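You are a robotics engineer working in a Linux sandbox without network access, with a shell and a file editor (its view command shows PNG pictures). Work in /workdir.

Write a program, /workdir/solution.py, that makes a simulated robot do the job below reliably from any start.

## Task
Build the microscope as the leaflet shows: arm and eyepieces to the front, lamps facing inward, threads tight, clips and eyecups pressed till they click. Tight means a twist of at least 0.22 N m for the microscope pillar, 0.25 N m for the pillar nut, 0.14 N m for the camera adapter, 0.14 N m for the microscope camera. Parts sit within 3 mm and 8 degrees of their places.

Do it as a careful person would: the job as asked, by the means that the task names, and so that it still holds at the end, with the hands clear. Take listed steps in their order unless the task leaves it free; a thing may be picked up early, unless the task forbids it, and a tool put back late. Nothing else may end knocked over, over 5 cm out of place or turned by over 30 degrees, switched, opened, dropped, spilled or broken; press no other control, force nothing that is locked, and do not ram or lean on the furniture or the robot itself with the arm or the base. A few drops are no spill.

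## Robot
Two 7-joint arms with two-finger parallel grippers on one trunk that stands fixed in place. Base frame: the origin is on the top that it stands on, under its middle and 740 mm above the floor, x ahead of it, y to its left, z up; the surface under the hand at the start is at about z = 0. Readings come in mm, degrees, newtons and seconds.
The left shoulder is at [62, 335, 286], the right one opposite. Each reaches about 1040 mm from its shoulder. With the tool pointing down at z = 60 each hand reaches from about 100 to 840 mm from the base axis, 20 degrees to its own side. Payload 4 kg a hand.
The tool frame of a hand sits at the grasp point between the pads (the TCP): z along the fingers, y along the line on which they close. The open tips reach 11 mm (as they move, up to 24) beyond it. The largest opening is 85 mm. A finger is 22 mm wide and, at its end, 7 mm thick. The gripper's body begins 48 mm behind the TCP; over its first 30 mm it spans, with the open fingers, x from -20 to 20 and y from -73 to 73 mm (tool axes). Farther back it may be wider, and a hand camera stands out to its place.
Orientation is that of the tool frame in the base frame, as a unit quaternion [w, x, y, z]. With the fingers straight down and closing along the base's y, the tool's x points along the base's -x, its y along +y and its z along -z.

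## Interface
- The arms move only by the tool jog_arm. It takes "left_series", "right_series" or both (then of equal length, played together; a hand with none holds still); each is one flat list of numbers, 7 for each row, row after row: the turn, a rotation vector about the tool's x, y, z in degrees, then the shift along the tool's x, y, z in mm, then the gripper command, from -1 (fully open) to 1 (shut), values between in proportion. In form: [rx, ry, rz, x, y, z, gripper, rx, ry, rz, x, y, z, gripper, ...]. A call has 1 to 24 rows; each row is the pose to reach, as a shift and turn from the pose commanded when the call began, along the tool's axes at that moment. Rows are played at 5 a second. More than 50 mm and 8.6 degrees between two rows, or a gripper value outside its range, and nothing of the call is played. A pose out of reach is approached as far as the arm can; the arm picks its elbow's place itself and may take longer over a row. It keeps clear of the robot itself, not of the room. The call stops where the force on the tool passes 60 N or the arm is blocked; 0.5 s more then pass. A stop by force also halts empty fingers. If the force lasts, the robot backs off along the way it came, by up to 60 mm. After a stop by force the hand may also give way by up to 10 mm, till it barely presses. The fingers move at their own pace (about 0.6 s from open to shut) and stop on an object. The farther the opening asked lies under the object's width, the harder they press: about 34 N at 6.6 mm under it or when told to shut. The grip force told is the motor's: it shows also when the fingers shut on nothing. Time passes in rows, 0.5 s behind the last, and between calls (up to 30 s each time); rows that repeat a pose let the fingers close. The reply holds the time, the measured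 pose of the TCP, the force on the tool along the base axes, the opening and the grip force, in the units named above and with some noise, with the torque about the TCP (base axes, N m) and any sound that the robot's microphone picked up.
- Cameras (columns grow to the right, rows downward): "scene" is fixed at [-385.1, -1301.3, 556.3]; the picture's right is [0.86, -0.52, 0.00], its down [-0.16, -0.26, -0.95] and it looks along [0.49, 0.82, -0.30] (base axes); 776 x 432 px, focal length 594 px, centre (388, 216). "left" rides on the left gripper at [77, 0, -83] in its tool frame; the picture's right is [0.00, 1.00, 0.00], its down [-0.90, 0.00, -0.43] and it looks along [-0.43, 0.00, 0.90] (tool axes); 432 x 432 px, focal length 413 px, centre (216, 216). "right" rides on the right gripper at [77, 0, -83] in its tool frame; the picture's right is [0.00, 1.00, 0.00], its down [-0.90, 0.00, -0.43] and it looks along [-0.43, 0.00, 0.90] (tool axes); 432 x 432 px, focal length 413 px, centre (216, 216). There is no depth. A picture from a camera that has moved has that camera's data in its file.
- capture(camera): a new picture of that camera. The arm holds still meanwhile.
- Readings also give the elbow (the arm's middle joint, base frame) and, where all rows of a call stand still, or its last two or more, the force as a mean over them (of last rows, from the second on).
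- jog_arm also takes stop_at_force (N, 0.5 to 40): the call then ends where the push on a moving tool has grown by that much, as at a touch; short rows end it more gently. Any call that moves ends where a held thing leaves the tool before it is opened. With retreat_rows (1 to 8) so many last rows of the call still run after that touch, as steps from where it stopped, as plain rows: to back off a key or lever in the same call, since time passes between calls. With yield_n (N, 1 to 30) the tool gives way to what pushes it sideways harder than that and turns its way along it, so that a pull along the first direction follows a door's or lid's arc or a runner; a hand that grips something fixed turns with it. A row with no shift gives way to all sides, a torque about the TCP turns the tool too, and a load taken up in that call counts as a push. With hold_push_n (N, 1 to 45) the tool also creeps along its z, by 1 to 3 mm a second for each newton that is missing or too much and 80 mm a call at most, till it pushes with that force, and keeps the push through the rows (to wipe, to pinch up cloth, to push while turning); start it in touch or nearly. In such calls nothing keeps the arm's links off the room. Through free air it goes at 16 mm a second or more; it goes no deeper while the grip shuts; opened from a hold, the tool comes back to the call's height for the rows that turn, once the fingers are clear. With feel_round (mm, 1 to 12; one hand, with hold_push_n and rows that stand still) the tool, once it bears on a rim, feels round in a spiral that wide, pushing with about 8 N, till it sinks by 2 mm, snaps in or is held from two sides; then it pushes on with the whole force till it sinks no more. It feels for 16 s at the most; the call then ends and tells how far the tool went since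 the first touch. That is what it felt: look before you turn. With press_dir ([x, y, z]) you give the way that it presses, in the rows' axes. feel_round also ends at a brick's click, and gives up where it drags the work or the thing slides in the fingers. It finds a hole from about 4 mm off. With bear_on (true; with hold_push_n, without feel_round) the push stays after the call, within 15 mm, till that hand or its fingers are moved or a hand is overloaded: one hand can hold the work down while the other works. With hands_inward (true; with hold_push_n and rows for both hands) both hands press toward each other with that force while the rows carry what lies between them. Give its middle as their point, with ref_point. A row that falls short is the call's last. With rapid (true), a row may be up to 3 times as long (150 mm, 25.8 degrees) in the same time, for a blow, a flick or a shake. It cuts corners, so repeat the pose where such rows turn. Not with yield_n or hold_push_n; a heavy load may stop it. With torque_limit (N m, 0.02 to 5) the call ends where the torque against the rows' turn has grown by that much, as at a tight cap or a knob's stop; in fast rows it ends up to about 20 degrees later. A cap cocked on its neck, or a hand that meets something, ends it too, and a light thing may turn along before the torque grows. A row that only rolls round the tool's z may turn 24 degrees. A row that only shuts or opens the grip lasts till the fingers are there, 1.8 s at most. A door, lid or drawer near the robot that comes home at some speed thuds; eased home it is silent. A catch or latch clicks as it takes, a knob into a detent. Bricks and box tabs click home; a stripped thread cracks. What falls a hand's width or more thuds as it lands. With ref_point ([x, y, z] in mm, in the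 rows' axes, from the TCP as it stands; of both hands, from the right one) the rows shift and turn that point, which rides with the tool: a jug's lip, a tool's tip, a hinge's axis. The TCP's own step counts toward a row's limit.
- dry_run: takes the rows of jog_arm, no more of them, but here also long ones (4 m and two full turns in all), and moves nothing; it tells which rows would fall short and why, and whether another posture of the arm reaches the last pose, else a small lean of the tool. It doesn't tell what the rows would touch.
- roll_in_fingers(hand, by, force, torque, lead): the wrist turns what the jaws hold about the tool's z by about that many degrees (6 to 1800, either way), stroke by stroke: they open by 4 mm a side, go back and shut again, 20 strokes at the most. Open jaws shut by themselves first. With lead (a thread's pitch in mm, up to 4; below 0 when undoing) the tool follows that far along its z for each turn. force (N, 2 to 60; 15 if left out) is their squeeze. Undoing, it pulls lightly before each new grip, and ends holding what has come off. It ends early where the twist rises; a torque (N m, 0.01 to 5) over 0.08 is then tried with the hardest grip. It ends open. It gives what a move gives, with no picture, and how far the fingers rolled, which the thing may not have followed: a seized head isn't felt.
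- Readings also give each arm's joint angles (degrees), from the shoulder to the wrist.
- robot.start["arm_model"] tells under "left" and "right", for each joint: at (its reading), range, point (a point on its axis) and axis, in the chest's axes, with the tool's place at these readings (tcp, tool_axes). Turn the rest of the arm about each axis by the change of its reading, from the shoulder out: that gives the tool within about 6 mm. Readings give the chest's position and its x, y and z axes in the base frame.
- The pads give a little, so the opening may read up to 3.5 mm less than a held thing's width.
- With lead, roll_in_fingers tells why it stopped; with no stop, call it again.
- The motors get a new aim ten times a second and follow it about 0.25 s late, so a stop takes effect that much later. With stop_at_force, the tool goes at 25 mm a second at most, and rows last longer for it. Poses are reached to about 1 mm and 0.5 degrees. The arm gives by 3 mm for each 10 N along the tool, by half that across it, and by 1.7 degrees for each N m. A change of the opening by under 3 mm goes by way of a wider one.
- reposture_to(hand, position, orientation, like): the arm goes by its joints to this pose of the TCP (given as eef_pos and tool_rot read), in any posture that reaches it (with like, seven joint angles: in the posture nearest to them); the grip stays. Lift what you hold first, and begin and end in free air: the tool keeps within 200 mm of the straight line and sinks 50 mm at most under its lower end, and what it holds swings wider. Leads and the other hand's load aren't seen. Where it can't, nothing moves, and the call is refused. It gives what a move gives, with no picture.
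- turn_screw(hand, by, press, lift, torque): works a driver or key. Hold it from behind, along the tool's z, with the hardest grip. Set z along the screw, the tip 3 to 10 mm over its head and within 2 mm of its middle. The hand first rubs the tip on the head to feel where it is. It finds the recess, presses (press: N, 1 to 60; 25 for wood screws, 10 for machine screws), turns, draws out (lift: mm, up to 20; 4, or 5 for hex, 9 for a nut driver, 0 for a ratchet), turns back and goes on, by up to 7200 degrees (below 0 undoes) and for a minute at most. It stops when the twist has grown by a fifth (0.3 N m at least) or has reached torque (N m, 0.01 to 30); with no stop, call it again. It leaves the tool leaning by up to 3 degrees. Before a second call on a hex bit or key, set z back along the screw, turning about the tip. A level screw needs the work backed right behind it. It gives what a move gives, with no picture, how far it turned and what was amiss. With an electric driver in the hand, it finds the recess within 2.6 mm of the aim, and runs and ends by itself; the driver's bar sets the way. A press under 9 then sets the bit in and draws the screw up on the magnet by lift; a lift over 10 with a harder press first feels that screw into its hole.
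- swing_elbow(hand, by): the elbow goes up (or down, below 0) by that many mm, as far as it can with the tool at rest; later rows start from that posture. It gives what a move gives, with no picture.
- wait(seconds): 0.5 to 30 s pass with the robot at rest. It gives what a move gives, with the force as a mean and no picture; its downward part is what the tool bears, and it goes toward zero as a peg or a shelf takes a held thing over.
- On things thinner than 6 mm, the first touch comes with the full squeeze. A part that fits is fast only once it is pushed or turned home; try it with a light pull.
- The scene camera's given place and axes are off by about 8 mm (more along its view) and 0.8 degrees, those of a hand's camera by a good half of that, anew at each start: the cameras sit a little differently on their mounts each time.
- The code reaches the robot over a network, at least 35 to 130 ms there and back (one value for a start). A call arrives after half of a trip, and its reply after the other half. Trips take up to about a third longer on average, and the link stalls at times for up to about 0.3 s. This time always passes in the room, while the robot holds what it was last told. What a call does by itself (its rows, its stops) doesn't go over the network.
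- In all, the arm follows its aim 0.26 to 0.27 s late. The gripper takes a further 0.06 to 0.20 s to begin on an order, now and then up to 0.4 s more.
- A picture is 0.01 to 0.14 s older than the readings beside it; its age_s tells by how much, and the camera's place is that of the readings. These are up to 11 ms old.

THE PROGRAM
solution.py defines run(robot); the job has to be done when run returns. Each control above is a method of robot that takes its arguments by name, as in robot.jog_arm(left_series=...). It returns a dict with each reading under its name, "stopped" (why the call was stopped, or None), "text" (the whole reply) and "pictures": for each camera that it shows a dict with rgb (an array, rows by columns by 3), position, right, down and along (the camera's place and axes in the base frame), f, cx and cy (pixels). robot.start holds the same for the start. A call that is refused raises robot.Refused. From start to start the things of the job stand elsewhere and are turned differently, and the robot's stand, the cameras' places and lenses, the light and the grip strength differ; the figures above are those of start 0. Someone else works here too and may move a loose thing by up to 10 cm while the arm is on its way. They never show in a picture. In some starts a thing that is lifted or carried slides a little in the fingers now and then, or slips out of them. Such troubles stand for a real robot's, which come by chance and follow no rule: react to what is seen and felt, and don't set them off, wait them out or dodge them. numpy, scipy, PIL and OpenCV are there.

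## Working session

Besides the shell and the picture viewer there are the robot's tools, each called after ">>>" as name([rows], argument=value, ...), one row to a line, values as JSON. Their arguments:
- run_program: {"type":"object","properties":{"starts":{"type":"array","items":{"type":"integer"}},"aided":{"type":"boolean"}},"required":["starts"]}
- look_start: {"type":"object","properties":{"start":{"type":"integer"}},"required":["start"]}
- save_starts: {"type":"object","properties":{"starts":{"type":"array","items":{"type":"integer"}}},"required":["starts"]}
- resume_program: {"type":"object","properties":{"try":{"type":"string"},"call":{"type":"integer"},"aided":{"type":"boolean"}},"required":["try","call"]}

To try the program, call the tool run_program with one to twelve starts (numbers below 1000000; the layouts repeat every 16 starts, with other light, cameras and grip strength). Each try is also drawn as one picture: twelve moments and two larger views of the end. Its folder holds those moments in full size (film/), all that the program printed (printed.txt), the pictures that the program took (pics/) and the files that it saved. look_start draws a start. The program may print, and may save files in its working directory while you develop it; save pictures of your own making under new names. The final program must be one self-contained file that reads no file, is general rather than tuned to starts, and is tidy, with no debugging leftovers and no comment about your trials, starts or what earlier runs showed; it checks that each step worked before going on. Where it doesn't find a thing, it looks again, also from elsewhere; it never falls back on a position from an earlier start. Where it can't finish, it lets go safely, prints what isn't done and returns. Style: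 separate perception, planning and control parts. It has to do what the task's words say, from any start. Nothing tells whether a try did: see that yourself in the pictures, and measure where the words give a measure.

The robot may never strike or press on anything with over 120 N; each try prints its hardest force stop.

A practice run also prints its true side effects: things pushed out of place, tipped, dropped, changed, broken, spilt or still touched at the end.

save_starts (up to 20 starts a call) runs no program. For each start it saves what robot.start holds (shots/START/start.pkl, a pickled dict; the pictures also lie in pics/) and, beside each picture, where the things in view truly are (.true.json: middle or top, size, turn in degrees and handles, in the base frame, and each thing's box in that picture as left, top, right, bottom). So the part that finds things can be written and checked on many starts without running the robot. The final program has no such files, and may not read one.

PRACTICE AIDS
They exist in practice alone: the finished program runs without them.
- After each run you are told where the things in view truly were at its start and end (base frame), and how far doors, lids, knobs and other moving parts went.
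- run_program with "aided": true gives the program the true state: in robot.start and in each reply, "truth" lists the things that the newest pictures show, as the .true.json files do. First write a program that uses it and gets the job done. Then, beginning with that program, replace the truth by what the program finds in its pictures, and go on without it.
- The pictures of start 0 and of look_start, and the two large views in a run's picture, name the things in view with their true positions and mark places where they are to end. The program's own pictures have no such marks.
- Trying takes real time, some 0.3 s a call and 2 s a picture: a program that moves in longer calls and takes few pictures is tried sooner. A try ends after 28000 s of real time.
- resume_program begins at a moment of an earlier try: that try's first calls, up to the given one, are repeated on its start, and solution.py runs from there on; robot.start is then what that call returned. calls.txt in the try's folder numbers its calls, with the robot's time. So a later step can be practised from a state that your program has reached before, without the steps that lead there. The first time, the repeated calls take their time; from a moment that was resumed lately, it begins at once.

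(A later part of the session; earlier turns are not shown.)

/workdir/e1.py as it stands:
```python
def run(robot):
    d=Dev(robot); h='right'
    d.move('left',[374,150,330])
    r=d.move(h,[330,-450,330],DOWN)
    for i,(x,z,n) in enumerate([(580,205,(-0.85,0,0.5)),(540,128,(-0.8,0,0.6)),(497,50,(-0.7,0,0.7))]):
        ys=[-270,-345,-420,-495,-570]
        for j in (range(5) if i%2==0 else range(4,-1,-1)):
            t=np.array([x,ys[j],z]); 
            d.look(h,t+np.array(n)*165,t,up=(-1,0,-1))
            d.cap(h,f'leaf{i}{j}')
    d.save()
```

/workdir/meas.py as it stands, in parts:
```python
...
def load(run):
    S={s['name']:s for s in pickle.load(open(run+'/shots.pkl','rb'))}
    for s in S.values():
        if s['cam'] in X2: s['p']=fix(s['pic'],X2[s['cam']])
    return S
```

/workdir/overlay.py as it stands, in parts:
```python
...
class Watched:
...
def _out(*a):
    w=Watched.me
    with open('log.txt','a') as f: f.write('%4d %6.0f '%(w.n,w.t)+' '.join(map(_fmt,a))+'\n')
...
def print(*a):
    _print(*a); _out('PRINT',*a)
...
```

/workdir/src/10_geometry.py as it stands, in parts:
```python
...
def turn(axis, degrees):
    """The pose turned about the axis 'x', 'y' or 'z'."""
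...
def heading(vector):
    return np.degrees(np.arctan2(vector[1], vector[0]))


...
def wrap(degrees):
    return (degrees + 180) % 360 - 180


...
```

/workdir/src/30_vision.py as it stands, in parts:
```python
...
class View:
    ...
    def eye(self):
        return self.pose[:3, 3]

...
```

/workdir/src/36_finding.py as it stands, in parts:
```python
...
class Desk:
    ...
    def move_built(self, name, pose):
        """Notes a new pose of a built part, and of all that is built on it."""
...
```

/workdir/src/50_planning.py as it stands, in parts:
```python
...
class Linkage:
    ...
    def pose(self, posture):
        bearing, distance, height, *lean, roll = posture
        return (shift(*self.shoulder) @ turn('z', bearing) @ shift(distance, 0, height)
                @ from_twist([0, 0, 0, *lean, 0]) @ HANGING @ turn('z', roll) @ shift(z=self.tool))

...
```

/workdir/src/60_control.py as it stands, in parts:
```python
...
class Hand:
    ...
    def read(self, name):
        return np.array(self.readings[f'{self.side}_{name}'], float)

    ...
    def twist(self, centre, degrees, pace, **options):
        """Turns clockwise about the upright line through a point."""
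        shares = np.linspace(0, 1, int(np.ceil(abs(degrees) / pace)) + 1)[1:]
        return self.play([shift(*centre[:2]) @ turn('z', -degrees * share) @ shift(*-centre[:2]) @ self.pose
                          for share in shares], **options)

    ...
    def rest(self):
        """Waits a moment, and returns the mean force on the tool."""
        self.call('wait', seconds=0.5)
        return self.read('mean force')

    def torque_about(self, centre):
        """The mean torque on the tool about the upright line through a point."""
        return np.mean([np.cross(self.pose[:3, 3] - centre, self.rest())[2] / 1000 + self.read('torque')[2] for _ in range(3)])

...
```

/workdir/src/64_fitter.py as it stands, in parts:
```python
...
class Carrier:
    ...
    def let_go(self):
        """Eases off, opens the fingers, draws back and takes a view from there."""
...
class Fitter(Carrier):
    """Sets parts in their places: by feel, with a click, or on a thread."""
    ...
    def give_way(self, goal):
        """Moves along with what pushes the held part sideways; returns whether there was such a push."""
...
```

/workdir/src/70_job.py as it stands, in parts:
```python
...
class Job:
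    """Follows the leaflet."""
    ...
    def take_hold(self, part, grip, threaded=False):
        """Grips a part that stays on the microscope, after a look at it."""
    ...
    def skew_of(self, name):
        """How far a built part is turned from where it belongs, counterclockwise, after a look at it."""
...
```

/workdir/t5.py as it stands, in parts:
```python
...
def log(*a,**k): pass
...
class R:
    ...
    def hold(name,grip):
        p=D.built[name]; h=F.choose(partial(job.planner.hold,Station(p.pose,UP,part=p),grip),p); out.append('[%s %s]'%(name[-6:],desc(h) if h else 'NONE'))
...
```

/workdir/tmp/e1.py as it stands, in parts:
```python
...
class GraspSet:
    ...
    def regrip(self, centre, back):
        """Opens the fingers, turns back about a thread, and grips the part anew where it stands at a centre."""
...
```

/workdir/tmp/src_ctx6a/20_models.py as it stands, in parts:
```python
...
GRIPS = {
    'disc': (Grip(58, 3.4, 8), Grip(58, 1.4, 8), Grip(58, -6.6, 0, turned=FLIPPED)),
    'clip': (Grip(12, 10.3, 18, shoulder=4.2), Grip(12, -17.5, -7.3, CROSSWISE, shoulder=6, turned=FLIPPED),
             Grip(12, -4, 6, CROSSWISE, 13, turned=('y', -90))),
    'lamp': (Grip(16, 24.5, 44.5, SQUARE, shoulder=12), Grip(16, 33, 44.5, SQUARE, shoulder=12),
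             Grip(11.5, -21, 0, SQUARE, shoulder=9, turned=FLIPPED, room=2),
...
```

```bash
cd /workdir && ls shots/2/ shots/2/pics; python3 -c "
import json,glob
for f in glob.glob('shots/2/pics/*scene*.true.json'):
    d=json.load(open(f))
    for t in (d if isinstance(d,list) else d.get('things',d)): print(t)
" | cut -c1-260; cat src/50_planning.py
```

```text
shots/2/:
pics
start.pkl

shots/2/pics:
000_left.json
000_left.png
000_left.true.json
000_right.json
000_right.png
000_right.true.json
000_scene.json
000_scene.png
000_scene.true.json
{'name': 'microscope base', 'centre': [341.0, -9.0, 21.0], 'size': [180.0, 210.0, 42.0], 'yaw': -89.0, 'tilt': 0, 'foot_top_z': [0.0, 42.0], 'box': [252, 237, 408, 310]}
{'name': 'stage disc', 'centre': [265.0, 267.0, 16.0], 'size': [58.0, 58.0, 8.0], 'yaw': -95.0, 'tilt': 0, 'foot_top_z': [12.0, 20.0], 'box': [228, 217, 258, 231]}
{'name': 'side lamp', 'centre': [435.0, 263.0, 45.0], 'size': [45.0, 19.0, 84.0], 'yaw': -92.0, 'tilt': 3, 'foot_top_z': [3.0, 88.0], 'box': [317, 179, 331, 207]}
{'name': 'side lamp', 'centre': [505.0, 261.0, 45.0], 'size': [45.0, 19.0, 84.0], 'yaw': -92.0, 'tilt': 3, 'foot_top_z': [3.0, 88.0], 'box': [348, 175, 362, 201]}
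{'name': 'riser sleeve', 'centre': [484.0, -243.0, 52.0], 'size': [34.0, 34.0, 104.0], 'yaw': 107.0, 'tilt': 0, 'foot_top_z': [0.0, 104.0], 'box': [474, 246, 503, 326]}
{'name': 'focus arm', 'centre': [397.0, 151.0, 30.0], 'size': [94.0, 158.0, 60.0], 'yaw': -90.0, 'tilt': 0, 'foot_top_z': [0.0, 60.0], 'box': [285, 200, 369, 249]}
{'name': 'pillar collar', 'centre': [340.0, 253.0, 10.0], 'size': [38.0, 38.0, 20.0], 'yaw': -94.0, 'tilt': 0, 'foot_top_z': [0.0, 20.0], 'box': [272, 215, 292, 231]}
{'name': 'zoom body', 'centre': [148.0, 75.0, 50.0], 'size': [59.0, 59.0, 100.0], 'yaw': -118.0, 'tilt': 0, 'foot_top_z': [0.0, 100.0], 'box': [172, 216, 214, 285]}
{'name': 'viewing head', 'centre': [342.0, -187.0, 40.0], 'size': [94.0, 88.0, 81.0], 'yaw': 97.0, 'tilt': 0, 'foot_top_z': [0.0, 81.0], 'box': [333, 259, 419, 340]}
{'name': 'eyepiece', 'centre': [145.0, -172.0, 26.0], 'size': [30.0, 30.0, 52.0], 'yaw': -83.0, 'tilt': 0, 'foot_top_z': [0.0, 52.0], 'box': [212, 314, 239, 361]}
{'name': 'eyepiece', 'centre': [245.0, -193.0, 26.0], 'size': [30.0, 30.0, 52.0], 'yaw': -76.0, 'tilt': 0, 'foot_top_z': [0.0, 52.0], 'box': [296, 304, 321, 349]}
{'name': 'stage clip', 'centre': [261.0, 199.0, 17.0], 'size': [12.0, 48.0, 19.0], 'yaw': -95.0, 'tilt': 0, 'foot_top_z': [7.0, 26.0], 'box': [236, 228, 262, 238]}
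{'name': 'stage clip', 'centre': [257.0, 157.0, 17.0], 'size': [12.0, 48.0, 19.0], 'yaw': -95.0, 'tilt': 0, 'foot_top_z': [7.0, 26.0], 'box': [239, 235, 266, 246]}
{'name': 'microscope pillar', 'centre': [631.0, 204.0, 106.0], 'size': [41.0, 41.0, 211.0], 'yaw': -118.0, 'tilt': 0, 'foot_top_z': [0.0, 211.0], 'box': [410, 115, 430, 216]}
{'name': 'camera adapter', 'centre': [326.0, -341.0, 22.0], 'size': [40.0, 40.0, 44.0], 'yaw': -179.0, 'tilt': 0, 'foot_top_z': [0.0, 44.0], 'box': [404, 350, 441, 401]}
{'name': 'microscope camera', 'centre': [411.0, -361.0, 23.0], 'size': [48.0, 48.0, 45.0], 'yaw': -109.0, 'tilt': 0, 'foot_top_z': [0.0, 45.0], 'box': [470, 334, 523, 388]}


# ======================================================================
# Planning
# ======================================================================

HANGING = turn('x', 180)


class Linkage:
    """What an arm reaches with its elbow up.  A posture is six numbers: the bearing,
    distance and height of the wrist from the shoulder, the tool's lean (two) and its roll."""

    NEAREST, FARTHEST = 252, 729

    def __init__(self, start, side):
        model = start['arm_model'][side]
        points, axes = np.array(model['point']), np.array(model['axis'])
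        self.shoulder = np.r_[points[0, :2], points[1, 2]] + start['chest position']
        self.upper = abs((points[3] - points[1]) @ axes[2])
        self.fore = abs((points[5] - points[3]) @ axes[4])
        self.tool = abs((model['tcp'] - points[5]) @ axes[6])
        self.signs = np.sign(axes[0, 2]) * np.array([1, 0, -1, 0, -1, 0, -1]) + [0, 1, 0, 1, 0, 1, 0]

    def wrist(self, pose):
        return pose[..., :3, 3] - self.tool * pose[..., :3, 2]

    def posture(self, pose):
        x, y, z = self.wrist(pose) - self.shoulder
        bearing = heading((x, y))
        local = turn('z', -bearing) @ pose
        lean = unit(np.array([local[1, 2], -local[0, 2]])) * angle_between(local[:3, 2], -UP)
        roll = -heading((from_twist(np.r_[0, 0, 0, -lean, 0]) @ local)[:3, 0])
        return np.r_[bearing, np.hypot(x, y), z, lean, roll]

    def pose(self, posture):
        bearing, distance, height, *lean, roll = posture
        return (shift(*self.shoulder) @ turn('z', bearing) @ shift(distance, 0, height)
                @ from_twist([0, 0, 0, *lean, 0]) @ HANGING @ turn('z', roll) @ shift(z=self.tool))

    def within_reach(self, posture):
        """The posture with the wrist drawn in or pushed out as far as it must be."""
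        limits = np.sqrt(np.maximum(np.square([self.NEAREST, self.FARTHEST]) - posture[2] ** 2, 0))
        return np.r_[posture[0], np.clip(posture[1], *limits), posture[2:]]

    def joints(self, poses):
        """The joint angles (times the signs, as the arm reads them); NaN where the wrist is out of reach."""
        x, y, z = (self.wrist(poses) - self.shoulder).T
        span = np.sqrt(x * x + y * y + z * z)
        span = np.where((self.NEAREST - 3 < span) & (span < self.FARTHEST + 3), span, np.nan)
        elbow = np.arccos((span ** 2 - self.upper ** 2 - self.fore ** 2) / (2 * self.upper * self.fore))
        lift = np.arccos(z / span) - np.arctan2(self.fore * np.sin(elbow), self.upper + self.fore * np.cos(elbow))
        bearing = np.arctan2(y, x)
        xs, ys, zs = poses[..., 0, :3].T, poses[..., 1, :3].T, poses[..., 2, :3].T
        outward, across = xs * np.cos(bearing) + ys * np.sin(bearing), ys * np.cos(bearing) - xs * np.sin(bearing)
        cos, sin = np.cos(lift + elbow), np.sin(lift + elbow)
        under, along = outward * cos - zs * sin, outward * sin + zs * cos
        twist, bend = np.arctan2(across[2], under[2]), np.arccos(np.clip(along[2], -1, 1))
        roll, flip = np.arctan2(-along[1], along[0]), np.abs(twist) > np.radians(110)
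        angles = [bearing, lift, 0 * lift, elbow, twist + np.pi * flip, np.where(flip, -bend, bend), roll + np.pi * flip]
        return wrap(np.degrees(angles))

    def elbow(self, joints):
        return self.shoulder + apply(turn('z', joints[0]) @ turn('y', joints[1]), [0, 0, self.upper])

    def strain(self, poses):
        """How awkward poses are; infinite where the arm doesn't reach them."""
        bearing, _, _, elbow, twist, bend, roll = self.joints(poses)
        reached = (abs(bearing) < 150) & (abs(bend) < 112) & (abs(roll) < 160) & (abs(wrap(twist + roll)) < 165)
        cost = (ramp(elbow, 40, 15) + ramp(elbow, 132, 143) + ramp(abs(roll), 45, 120) + ramp(bend, 25, 0) / 2
                + ramp(abs(bend), 95, 112) + ramp(abs(twist), 30, 100) + ramp(abs(bearing), 90, 140))
        return np.where(reached, cost, np.inf)


def ramp(value, start, end):
    """A cost that is 0 up to the start, and has grown to 1 at the end."""
    return np.maximum((value - start) / (end - start), 0) ** 2


class Room:
    """The things that a hand must keep clear of, as a cloud of points above the desk.
    With some slack, the hand may brush them by that much."""

    FAR = 30.0

    def __init__(self, clouds, slack=0.0):
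        self.points, self.slack = np.vstack(clouds).astype(np.float32), slack
        self.high = self.points[self.points[:, 2] > 170]

    def around(self, pose, radius=330):
        """The part of the room that matters for work at a pose."""
        close = np.linalg.norm(self.points[:, :2] - pose[:2, 3], axis=1) < radius
        return Room([self.points[close], self.high], self.slack)

    def clearance(self, pose, boxes, desk=True):
        """The least distance from some boxes, which ride on a pose, to the things and to the desk."""
        middles, halves = boxes.mean(2), np.ptp(boxes, axis=2) / 2
        local = (self.points - pose[:3, 3].astype(np.float32)) @ pose[:3, :3].astype(np.float32)
        low, high = boxes[..., 0].min(0) - self.FAR, boxes[..., 1].max(0) + self.FAR
        for axis in (1, 0, 2):
            local = local[(local[:, axis] > low[axis]) & (local[:, axis] < high[axis])]
        result = self.FAR
        if len(local):
            outside = np.abs(local[:, None] - middles) - halves
            distance = np.sqrt(np.square(np.maximum(outside, 0)).sum(2).min()) + min(outside.max(2).min(), 0)
            result = min(result, distance + self.slack)
        if desk:
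            result = min(result, (pose[2, 3] + middles @ pose[2, :3] - halves @ np.abs(pose[2, :3])).min())
        return result

    def blocks_sight(self, eye, target):
        """Whether things stand in the line from a camera to a target."""
        way = unit(eye - target)
        along = (self.points - target) @ way
        return ((along > 70) & (np.square(self.points - target).sum(1) - along ** 2 < 15 ** 2)).any()

    def arm_clearance(self, linkage, pose):
        """The least distance from the links between the gripper and the elbow."""
        joints = linkage.joints(pose)
        if np.isnan(joints[1]):
            return -np.inf
        chain = [apply(pose, [0, 0, -220]), linkage.wrist(pose), linkage.elbow(joints)]
        result = min(chain[0][2], chain[1][2])
        for a, b in zip(chain, chain[1:]):
            share = np.clip((self.high - a) @ (b - a) / ((b - a) @ (b - a)), 0, 1)
            result = np.linalg.norm(self.high - a - share[:, None] * (b - a), axis=1).min(initial=result)
        return result - 55


def arm_cloud(linkage, pose):
    """Points round the links of an arm that holds its tool at a pose."""
    chain = [linkage.shoulder, linkage.elbow(linkage.joints(pose)), linkage.wrist(pose), pose[:3, 3]]
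    spine = np.vstack([np.linspace(a, b, 12) for a, b in zip(chain, chain[1:])])
    return (spine[:, None] + 75 * unit(np.array(list(itertools.product((-1, 0, 1), repeat=3)), float))).reshape(-1, 3)


def swept_back(boxes, distance):
    """The room that some boxes take as they come in along their z."""
    boxes = boxes.copy()
    boxes[:, 2, 0] -= distance
    return boxes


def load_box(mesh, pose):
    """The bounds of a held part in the tool frame."""
    points = apply(pose, mesh.cloud)
    return np.c_[points.min(0), points.max(0)][None]


def camera_pose(target, distance, azimuth, slant):
    """A camera that looks down at a target from one side."""
    return shift(*target) @ turn('z', azimuth) @ turn('y', slant) @ shift(z=distance) @ HANGING @ turn('z', 90)


STAND_OFF = 80.0      # a hand looks at a part from this far back, and comes in from there
TILTS = (0, 15, -15, 25, -25, 35, -35, 45, -45, 55, -55, 70, -70, 90, -90)
SIDES = ('left', 'right')


@dataclass(eq=False)
class Grasp:
    """The fingers on a part, tilted from the axis of a grip; a shallow grasp suits a part that lies on its side.
    The pose is the tool's, in the part's frame."""
    grip: Grip
    azimuth: float
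    tilt: float
    shallow: bool = False

    def __post_init__(self):
        grip = self.grip
        sin, cos = np.sin(np.radians(abs(self.tilt))), np.cos(np.radians(self.tilt))
        self.depth = max(22 * cos - 11 * max(1 - abs(self.tilt) / 40, 0), 8)
        if self.shallow:
            self.depth = min(self.depth, grip.width / 2 + grip.room - 2)
        corner, slope = 22 * cos - self.depth, sin / max(cos, 1e-6)
        lowest = grip.floor - max(corner - grip.shoulder, 0) * slope
        start = lowest + max(corner, 0) * slope
        self.length = min(grip.top - start, 38 / max(cos, 1e-6), 22 / max(sin, 1e-6))
        frame = turn(*grip.turned) @ shift(grip.centre) @ turn('z', self.azimuth)
        self.contact = apply(frame, [0, 0, start + self.length / 2])
        tip = shift(np.sign(self.tilt) * (corner - 11 * cos), 0, lowest + 11 * sin) @ turn('y', self.tilt) @ HANGING
        self.pose = frame @ tip @ shift(z=-fingertip_reach(grip.width))

    def opening(self, gape=10):
        return min(self.grip.width + gape, 85)

    def fits(self, own):
        """Whether the fingers hold the part, and the hand comes in clear of the rest of it."""
        return (self.length > 2.5 and own.clearance(self.pose, hand_boxes(self.grip.width), desk=False) > -1.5
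                and own.clearance(self.pose, swept_back(hand_boxes(self.opening()), STAND_OFF), desk=False) > 0.4)


@lru_cache(maxsize=4)
def possible_grasps(kind, grips):
    """The grasps that some grips allow on a kind of part."""
    own, families, drawbacks = Room([MESHES[kind].cloud]), [], []
    for (rank, grip), tilt, shallow in itertools.product(enumerate(grips), TILTS, (False, True)):
        if shallow and (abs(tilt) < 30 or Grasp(grip, 0, tilt).depth == Grasp(grip, 0, tilt, True).depth):
            continue
        grasps = [Grasp(grip, azimuth, tilt, shallow) for azimuth in grip.azimuths]
        for family in [[grasp] for grasp in grasps] if SYMMETRY[kind] == 360 else [grasps]:
            if family[0].fits(own):
                families.append(family)
                drawbacks.append(min(rank, 2) * 0.75 + 2 * ramp(family[0].length, min(grip.top - grip.floor, 10), 2.5))
    return GraspSet(kind, families, drawbacks)


class GraspSet:
    """Families of grasps on a kind of part.  Those of one family differ by a turn after which
    the part looks the same, so that it may be taken with one and left with another."""

    def __init__(self, kind, families, drawbacks):
        self.kind, self.drawbacks = kind, np.array(drawbacks)
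        self.grasps = [grasp for family in families for grasp in family]
        self.bounds = np.cumsum([0, *map(len, families)])
        self.poses = np.array([grasp.pose for grasp in self.grasps])
        self.levers = np.array([(MESHES[kind].mass_centre - grasp.contact) / max(grasp.length, 8) for grasp in self.grasps])
        boxes = {family[0].grip: hand_boxes(family[0].grip.width) for family in families}
        boxes = np.array([boxes[grasp.grip] for grasp in self.grasps])
        self.middles, self.halves = boxes.mean(3), np.ptp(boxes, axis=3) / 2

    def heights(self, tools):
        """How high each box of the hand is, for the tool's pose in each grasp."""
        rows = tools[:, None, 2]
        return rows[..., 3] + (self.middles * rows[..., :3] - self.halves * np.abs(rows[..., :3])).sum(2)


@dataclass(eq=False)
class Station:
    """A part's pose where it is taken or left, the way by which it leaves or comes, the height of
    the surface under it, and the cost of using that place.  A thread is worked along its axis."""
    pose: np.ndarray
    way: np.ndarray
    floor: float = 0.0
    fee: float = 0.0
    threaded: bool = False
    part: Part = None


def station_of(part):
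    return Station(part.pose, 40 * UP, min(part.cloud[:, 2].min(), 20), part=part)


@dataclass
class Berth:
    """A hand at a station: its grasp, and how wide the fingers may open there."""
    station: Station
    grasp: Grasp
    opening: float

    @property
    def tool(self):
        return self.station.pose @ self.grasp.pose

    def distance_from(self, body):
        return Room([body.cloud]).clearance(self.tool, swept_back(hand_boxes(self.opening), STAND_OFF), desk=False)


@dataclass
class Transfer:
    """How a hand takes a part and where it leaves it."""
    side: str
    start: Berth
    end: Berth
    cost: float

    @property
    def goal(self):
        return self.end.tool @ inverse(self.start.grasp.pose)


class Site:
    """What each grasp costs at a station, for each hand.  The costs are guessed
    from the arms' reach, and checked against the things round about on demand."""

    GUESS = 0.7

    def __init__(self, planner, grasps, station, rooms):
        self.planner, self.grasps, self.station, self.rooms = planner, grasps, station, rooms
        self.tools = tools = station.pose @ grasps.poses
        heights = grasps.heights(tools) - station.floor
        lean = np.degrees(np.arccos(np.clip(-tools[:, :3, 2] @ unit(station.way), -1, 1)))
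        torque = (np.cross(grasps.levers @ station.pose[:3, :3].T, WEIGHTS[grasps.kind] * UP) * tools[:, :3, 1]).sum(1)
        shared = self.GUESS + lean / 60 + 2 * ramp(np.abs(torque) / (0.27 * planner.strength), 0.2, 0.9)
        usable = (heights[:, :4].min(1) > 0.5) & (heights[:, 4:].min(1) > 2.5) & (lean < (1 if station.threaded else 100))
        self.costs = np.full((len(SIDES), len(tools)), np.inf)
        for costs, side in zip(self.costs, SIDES):
            strains = [planner.linkages[side].strain(poses) for poses in self.stages(tools[usable])]
            costs[usable] = shared[usable] + np.max(strains, axis=0)
        for side, tool, penalty in planner.shunned:
            alike = (tools[:, :3, :3] * tool[:3, :3]).sum((1, 2)) > 2.85
            self.costs[SIDES.index(side), alike & (np.linalg.norm(tools[:, :3, 3] - tool[:3, 3], axis=1) < 12)] += penalty
        self.openings = np.zeros(self.costs.shape)
        self.table = np.minimum.reduceat(self.costs, grasps.bounds[:-1], axis=1)

    def stages(self, tool):
        return tool, tool @ shift(z=-STAND_OFF), shift(*self.station.way) @ tool

    @cached_property
    def surroundings(self):
        return [self.rooms[side].around(self.station.pose) for side in SIDES]

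    def berth(self, hand, family):
        """The best berth of a family, after as many checks as it takes to know it."""
        first, last = self.grasps.bounds[family:family + 2]
        while True:
            best = first + self.costs[hand, first:last].argmin()
            self.table[hand, family] = self.costs[hand, best]
            if self.openings[hand, best] or self.costs[hand, best] == np.inf:
                return Berth(self.station, self.grasps.grasps[best], self.openings[hand, best])
            cost, self.openings[hand, best] = self.check(hand, self.grasps.grasps[best], self.tools[best])
            self.costs[hand, best] += cost - self.GUESS

    def check(self, hand, grasp, tool):
        """The cost of the tight spots as the hand comes in open and moves the part along its way, and the opening."""
        room, way, shut = self.surroundings[hand], self.station.way, hand_boxes(grasp.grip.width)
        for gape, cost in ((10, 0.0), (6, 1.0), (3.5, 3.0)):
            opened = hand_boxes(grasp.opening(gape))
            tips = room.clearance(tool, np.vstack([swept_back(opened[:4], STAND_OFF), shut[:2]]))
            rest = room.clearance(tool, swept_back(opened[4:], STAND_OFF)) if tips > -3 else -9
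            if not -3.5 < min(tips - 0.5, rest - 2.5) <= 0:
                break
        for share in np.linspace(0, 1, int(np.linalg.norm(way) // 30) + 2)[1:]:
            rest = min(rest, room.clearance(shift(*way * share) @ tool, shut[2:])) if rest > 2.5 else 0
        linkage = self.planner.linkages[SIDES[hand]]
        links = min(room.arm_clearance(linkage, pose) for pose in self.stages(tool)) if rest > 2.5 and tips > 0.5 else 0
        cost += 2 * ramp(rest, 16, 2.5) + ramp(tips, 6, 0) / 2 + ramp(links, 60, 10)
        return cost if links > 10 else np.inf, grasp.opening(gape)


def cheapest_chain(sources, stops, targets, drawbacks):
    """The cost and the legs of the best way from a source to a target, by up to three stops, as the
    sites' tables have it.  A leg holds the site it starts from, the one it ends at, a hand and a family."""
    ends, best = stops + targets, (np.inf, [])
    tables, fees = np.array([site.table.ravel() for site in ends]), np.array([site.station.fee for site in ends])
    leaving, chains = np.array([site.table.ravel() + site.station.fee for site in sources]), [[] for _ in sources]
    for starts in [sources, *[stops] * 3 * bool(stops)]:
        origins = leaving.argmin(0)
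        arriving = leaving.min(0) + np.tile(drawbacks, len(SIDES)) + tables
        costs = arriving.min(1) + fees
        chains = [chains[origins[column]] + [(starts[origins[column]], end, *divmod(column, len(drawbacks)))]
                  for end, column in zip(ends, arriving.argmin(1))]
        last = len(stops) + costs[len(stops):].argmin()
        best = min(best, (costs[last], chains[last]), key=lambda entry: entry[0])
        leaving = (costs[:, None] + tables)[:len(stops)]
        if leaving.min(initial=np.inf) + tables[len(stops):].min() >= best[0]:
            break
    return best


class Planner:
    """Chooses grasps, and places to look from."""

    DEAREST = 32.0

    def __init__(self, linkages, mounts):
        self.linkages, self.mounts = linkages, mounts
        self.strength = 17.0
        self.shunned = []       # a hand, a pose of its tool that has given trouble, and the cost of trying it again

    def transfer(self, kind, source, stops, targets, rooms):
        """The first transfer on the best way for a part from a source to one of the targets,
        if need be by stops where it is put down and taken anew."""
        grasps = possible_grasps(kind, GRIPS[kind])
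        sources, stops, targets = ([Site(self, grasps, station, rooms) for station in stations]
                                   for stations in ([source], stops, targets))
        while targets:
            cost, legs = cheapest_chain(sources, stops, targets, grasps.drawbacks)
            if cost > self.DEAREST:
                break
            visits = [(site, hand, family) for *sites, hand, family in legs for site in sites]
            if all(self.confirms(*visit) for visit in [visits[0], *visits[:0:-1]]):
                start, end, hand, family = legs[0]
                return Transfer(SIDES[hand], start.berth(hand, family), end.berth(hand, family), cost)
        return None

    @staticmethod
    def confirms(site, hand, family):
        guess = site.table[hand, family]
        site.berth(hand, family)
        return site.table[hand, family] <= guess

    def delivery(self, kind, side, grasp, stations, rooms):
        """The best berth at one of some stations for a hand that has its grasp already, or None."""
        hand, grasps = SIDES.index(side), GraspSet(kind, [[grasp]], [0])
        sites = [Site(self, grasps, station, rooms) for station in stations]
        while sites:
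            site = min(sites, key=lambda site: site.table[hand, 0] + site.station.fee)
            if site.table[hand, 0] == np.inf:
                break
            if self.confirms(site, hand, 0):
                return site.berth(hand, 0)
        return None

    def hold(self, station, grip, rooms):
        """The best way to take hold of a part that stays where it is."""
        site = Site(self, possible_grasps(station.part.kind, (grip,)), station, rooms)
        while True:
            costs = site.table + site.grasps.drawbacks
            hand, family = np.unravel_index(costs.argmin(), costs.shape)
            if costs.min() > self.DEAREST:
                return None
            if self.confirms(site, hand, family):
                return Transfer(SIDES[hand], site.berth(hand, family), site.berth(hand, family), costs.min())

    def viewpoint(self, side, room, target, distance, slant, roll):
        """The cost and the tool's pose of a look at a target, as near to a roll of the wrist as may be."""
        linkage = self.linkages[side]
        azimuth = heading(target[:2] - linkage.shoulder[:2]) + roll
        variants = list(itertools.product((0, -20, 20, -45, 45, -70, 70), (1, 0.9, 1.15), (0, -15, 15, -35, 30)))
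        cameras = np.array([camera_pose(target, distance * share, azimuth + extra, slant + more) for extra, share, more in variants])
        tools = cameras @ inverse(self.mounts[side])
        costs = linkage.strain(tools) + np.abs(np.array(variants) - [0, 1, 0]) @ [1 / 100, 2, 1 / 20]
        best = np.inf, None
        for cost, camera, tool in sorted(zip(costs, cameras, tools), key=lambda option: option[0]):
            if cost >= min(best[0], 4):
                break
            if min(room.clearance(tool, hand_boxes(85)), room.arm_clearance(linkage, tool)) > 20:
                best = min(best, (cost + 2 * room.blocks_sight(camera[:3, 3], target), tool), key=lambda option: option[0])
        return best


class Router:
    """Finds a way for a hand, as poses, that passes over the things between a start and a goal."""

    def __init__(self, linkage, room, boxes, start, goal):
        self.linkage, self.room, self.boxes, self.start, self.goal = linkage, room, boxes, start, goal
        self.ends = [(pose[:3, 3], room.clearance(pose, boxes) - 2) for pose in (start, goal)]
        self.margin = None

    def find(self):
        first, last = self.linkage.posture(self.start), self.linkage.posture(self.goal)
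        for self.margin in (25, 12, 5):
            way = self.along(first, last)
            for height in np.arange(max(self.start[2, 3], self.goal[2, 3]), 620, 45):
                way = way or self.over(first, last, height)
            if way:
                return [self.start, *way[1:-1], self.goal]
        return None

    def over(self, first, last, height):
        """Up to a height, across at it, if need be with the arm drawn in or stretched, and down."""
        a, up = self.climb(first, height - self.start[2, 3])
        b, down = self.climb(last, height - self.goal[2, 3]) if up else (None, None)
        if down:
            for distance in (None, min(a[1], b[1]), max(a[1], b[1])):
                bends = [np.r_[end[0], distance, end[2:]] for end in (a, b) if distance]
                across = self.along(a, *bends, b)
                if across:
                    return up + across + down[::-1]
        return None

    def climb(self, posture, rise):
        """The posture reached and the way up to it: straight, or after a step aside where things are close."""
        steps = [(0, 0), (0, 60), (9, 0), (-9, 0), (0, -60), (9, 60), (-9, 60)]
        for step in steps[:1 if self.margin > 20 else None]:
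            aside = posture + np.r_[step, min(rise, 30), 0, 0, 0]
            top = posture + np.r_[step, rise, 0, 0, 0]
            way = self.along(posture, aside, top)
            if way:
                return top, way
        return None, None

    def along(self, *postures):
        """The poses on straight lines through some postures, or None if one isn't clear."""
        poses = []
        for a, b in zip(postures, postures[1:]):
            size = np.abs(b - a) * [0.017 * max(a[1], b[1]), 1, 1, 6, 6, 2]
            poses += [self.linkage.pose(self.linkage.within_reach(posture))
                      for posture in np.linspace(a, b, int(np.linalg.norm(size) // 20) + 2)]
        return poses if all(map(self.clear, poses[::4] + poses)) else None

    def clear(self, pose):
        wanted = min(self.margin, *(room + 0.1 * np.linalg.norm(pose[:3, 3] - end) for end, room in self.ends))
        return self.room.clearance(pose, self.boxes) > wanted and self.room.arm_clearance(self.linkage, pose) > min(wanted, 10)
```

```bash
cd /workdir && cat > tmp/xt.py <<'EOF'

# ---- experiment on tightening (aided; truth only logged)
_NAMES={'microscope base':'B','microscope pillar':'P','riser sleeve':'S','focus arm':'A','pillar collar':'C','pillar nut':'N','zoom body':'Z','viewing head':'H','camera adapter':'D','microscope camera':'K'}
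def ty(hand,which):
    r=hand.robot.capture(camera='scene'); T=r.get('truth') or []
    if isinstance(T,dict): T=[t for v in T.values() for t in v]
    d={_NAMES.get(t['name']):t for t in T}
    return ' '.join('%s%d'%(k,d[k]['yaw']) for k in which if k in d)
def tq(hand,n=3):
    out=[hand.read('torque')[2]]
    for _ in range(n): hand.rest(); out.append(hand.read('torque')[2])
    return np.array(out)
def xl(tag,hand,which,n=3):
    t=tq(hand,n); log('  X',tag,'hand %.1f'%heading(hand.pose[:3,0]),t,hand.read('mean force'),ty(hand,which)); return t
_tighten0=Fitter.tighten
def _tighten(self,centre,torque,push=0):
    hand,kind=self.hold.hand,self.hold.part.kind
    done=Watched.me.__dict__.setdefault('xdone',set())
    if kind not in('pillar','nut') or kind in done:
        r=_tighten0(self,centre,torque,push); log('  X after',kind,ty(hand,'BPACNZHDK')); return r
    done.add(kind); W='BP' if kind=='pillar' else 'BPSACN'
    xl('start',hand,W); best=0
    for i in range(12):
        self.give_way(np.eye(4)); hand.twist(centre,3,1); t=xl('step',hand,W); best=max(best,t[1:].mean())
        if t[1:].mean()>(0.27 if kind=='pillar' else .22): break
    if best<.08: return best
    xl('long',hand,W,8)
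    for i in range(7):
        hand.twist(centre,-1.5 if kind=='pillar' else -1,1); xl('back',hand,W,2)
    for limit in ((0.2,0.3) if kind=='pillar' else (0.25,0.33)):
        self.regrip(centre,90*round(hand.roll/90)); xl('regripped',hand,W,2)
        st=hand.twist(centre,22,1,torque_limit=limit); log('  X text',bool(st),hand.readings['text'][-200:].replace('\n',' ')); xl('limit %.2f'%limit,hand,W)
        self.regrip(centre,90*round(hand.roll/90)); xl('regripped',hand,W,2)
        for i in range(4):
            hand.twist(centre,1.5 if kind=='pillar' else .5,.75); t=xl('probe',hand,W); best=max(best,t[1:].mean())
    return best
Fitter.tighten=_tighten
def _turn_arm(job):
    arm=job.desk.built['focus arm']; skew=job.skew_of('focus arm'); W='BPSACN'
    true=wrap(heading(arm.pose[:3,0])-heading(job.desk.built['base'].pose[:3,0])); log('X arm skew',true)
    job.take_hold(arm,GRIPS['arm'][0]); hand=job.fitter.hold.hand; job.fitter.give_way(np.eye(4)); h0=heading(hand.pose[:3,1]); xl('arm start',hand,W)
    c=arm.pose[:3,3].copy()
    def st(tag,d):
        hand.twist(c,d,.5); t=hand.torque_about(c); log('  X about',t); xl(tag,hand,W,0); return t
    for i in range(3): st('arm ccw',-1)
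    for i in range(16):
        left=true+wrap(heading(hand.pose[:3,1])-h0)
        if left<.3 or st('arm cw',min(1.5,left))>.6: break
    job.fitter.give_way(np.eye(4)); job.desk.move_built('focus arm',arm.pose@turn('z',heading(hand.pose[:3,1])-h0)); job.fitter.let_go(); job.skew_of('focus arm'); log('X end',ty(hand,W))
    log('X arm skew',wrap(heading(arm.pose[:3,0])-heading(job.desk.built['base'].pose[:3,0])))
_tasks0=Job.tasks
def _tasks(self):
    for name,task in _tasks0(self):
        if any(k in name for k in('disc','clip','lamp')): continue
        yield name,task
        if name=='fit the pillar nut': yield 'X turn the arm',partial(_turn_arm,self)
Job.tasks=_tasks
def _seat_of(self,step): return self.desk.built[step.onto].pose@turn('z',7 if step.kind=='arm' else 0)@step.seat
Job.seat_of=_seat_of
_cp0=checkpoint
def checkpoint(job,tasks):
    _cp0(job,tasks)
    r=job.crew.hands['left'].robot.capture(camera='scene'); T=r.get('truth') or []; b=job.desk.built['base'].pose
    _out('TRUTH',' | '.join('%s %d,%d,%d y%d t%d'%(t['name'].split()[-1],*t['centre'],t['yaw'],t['tilt']) for t in T if np.linalg.norm(np.array(t['centre'][:2])-b[:2,3])<140))
EOF
python3 mk.py fails=8 tmp/xt.py; grep -n "truth" x0.py x1.py x2.py e1.py e2.py | head; cat t5.py | head -60
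```

```text
3080 lines
x0.py:42:            held=s.held and (s.held[0],s.parts.index(s.held[1]),*s.held[2:]),rd={k:v for k,v in s.rd.items() if k not in('pictures','truth')}),open(name+'.pkl','wb')); print('SAVED',name,'call',s.r.n,'t',s.rd['time'])
x0.py:164:def truth(x,*names):
x0.py:165:    r=x.r.capture(camera='scene'); T=r['truth']; T=T['things'] if isinstance(T,dict) else T
x1.py:16:        st=S[n]; x.pick(st); x.hover(st); aim(x,st); seat(x,st,3,4); truth(x,*N); x.release(st); x.save('d_'+n[:3])
x1.py:22:        truth(x,*N); x.release(st); x.save('dc_'+n[:3])
e2.py:36:    def tr(n): return [t for t in d.r.capture(camera='scene')['truth'] if t['name']==n][-1]
exec(open('/workdir/dev.py').read())
def log(*a,**k): pass
def log_plan(t): pass
class R:
    Refused=KeyError
def setup(n):
    r=R(); r.start=pickle.load(open(f'/workdir/runs/{RUNS[n]}/survey.pkl','rb'))['start']; job=Job(r); D=job.desk; C=job.crew; job.twists['pillar']=.3
    d=pickle.load(open(f'/workdir/tmp/desk_{n}.pkl','rb')); D.parts=[Part(MESHES[k],p,k,q) for k,p,q in d['parts']]; D.racks=[Body(LAMP_RACK if a else DISC_RACK,p) for a,p in d['racks']]
    for p in D.parts: p.pose=shift(z=max(-p.cloud[:,2].min(),0))@p.pose
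    D.clutter,D.covered=d['clutter'],d['covered']; D.built['base']=next(p for p in D.parts if p.kind=='base'); out=[]
    for k,h in C.hands.items():
        h.readings[k+'_eef_pos']=C.parks[k][:3,3]; h.readings[k+'_tool_rot']=np.roll(Rotation.from_matrix(C.parks[k][:3,:3]).as_quat(),1); h.reaches=lambda p:True; h.robot.last_text=''
    F=job.fitter; C.inspect=lambda p:p
    def desc(t):
        g=t.start.grasp; k=t.start.station.part.kind
        return '%s%s:%d/%.1f'%(t.side[0].upper(),GRIPS[k].index(g.grip) if g.grip in GRIPS[k] else '',g.tilt,t.cost)
    def take(t):
        p=t.start.station.part; out.append(p.kind[:4]+('*' if p.lean>8 else '')+' '+desc(t)); F.hold=Hold(None,p,None,0,None)
    def put(pose): F.hold.part.pose=pose; out[-1]+='>'
    F.take,F.put_down=take,put
    rooms=C.rooms
    def rooms2(w=(),clutter=True,slack=0):
        if not clutter: out.append('!C')
        return rooms(w,clutter,slack)
    C.rooms=rooms2
    return job,out,desc
if __name__=='__main__' and 't5' in sys.argv[0]:
  for n in map(int,sys.argv[1:]):
    job,out,desc=setup(n); D=job.desk; F=job.fitter; t=time.time()
    def hold(name,grip):
        p=D.built[name]; h=F.choose(partial(job.planner.hold,Station(p.pose,UP,part=p),grip),p); out.append('[%s %s]'%(name[-6:],desc(h) if h else 'NONE'))
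    for st in STEPS[:int(os.environ.get('UPTO',99))]:
        seat=job.seat_of(st); job.planner.shunned.clear()
        def ins(step,spin):
            if abs(heading(spin[:3,0]))>10 and step.kind=='lamp': out[-1]+='@'
            return job.seat_of(step)@spin
        job.insert=ins; F.seat=lambda *a:None; F.let_go=lambda:None
        try: job.bring(st); part=F.hold.part
        except Trouble as e:
            out.append(st.kind+' FAIL'); c=[p for p in D.loose() if p.kind==st.kind]
            if c: part=c[0]
            else: part=Part(MESHES[st.kind],seat,st.kind); D.parts.append(part)
        if job.planner.shunned: out[-1]+='(%d)'%len(job.planner.shunned)
        part.pose=seat; D.built[st.name]=part
        if st.name=='pillar': hold('pillar',PILLAR_FOOT)
    if 'UPTO' not in os.environ: hold('camera',GRIPS['camera'][0]); hold('pillar nut',GRIPS['nut'][0])
    print(n,'%.0fs'%(time.time()-t),', '.join(out),flush=True)
```

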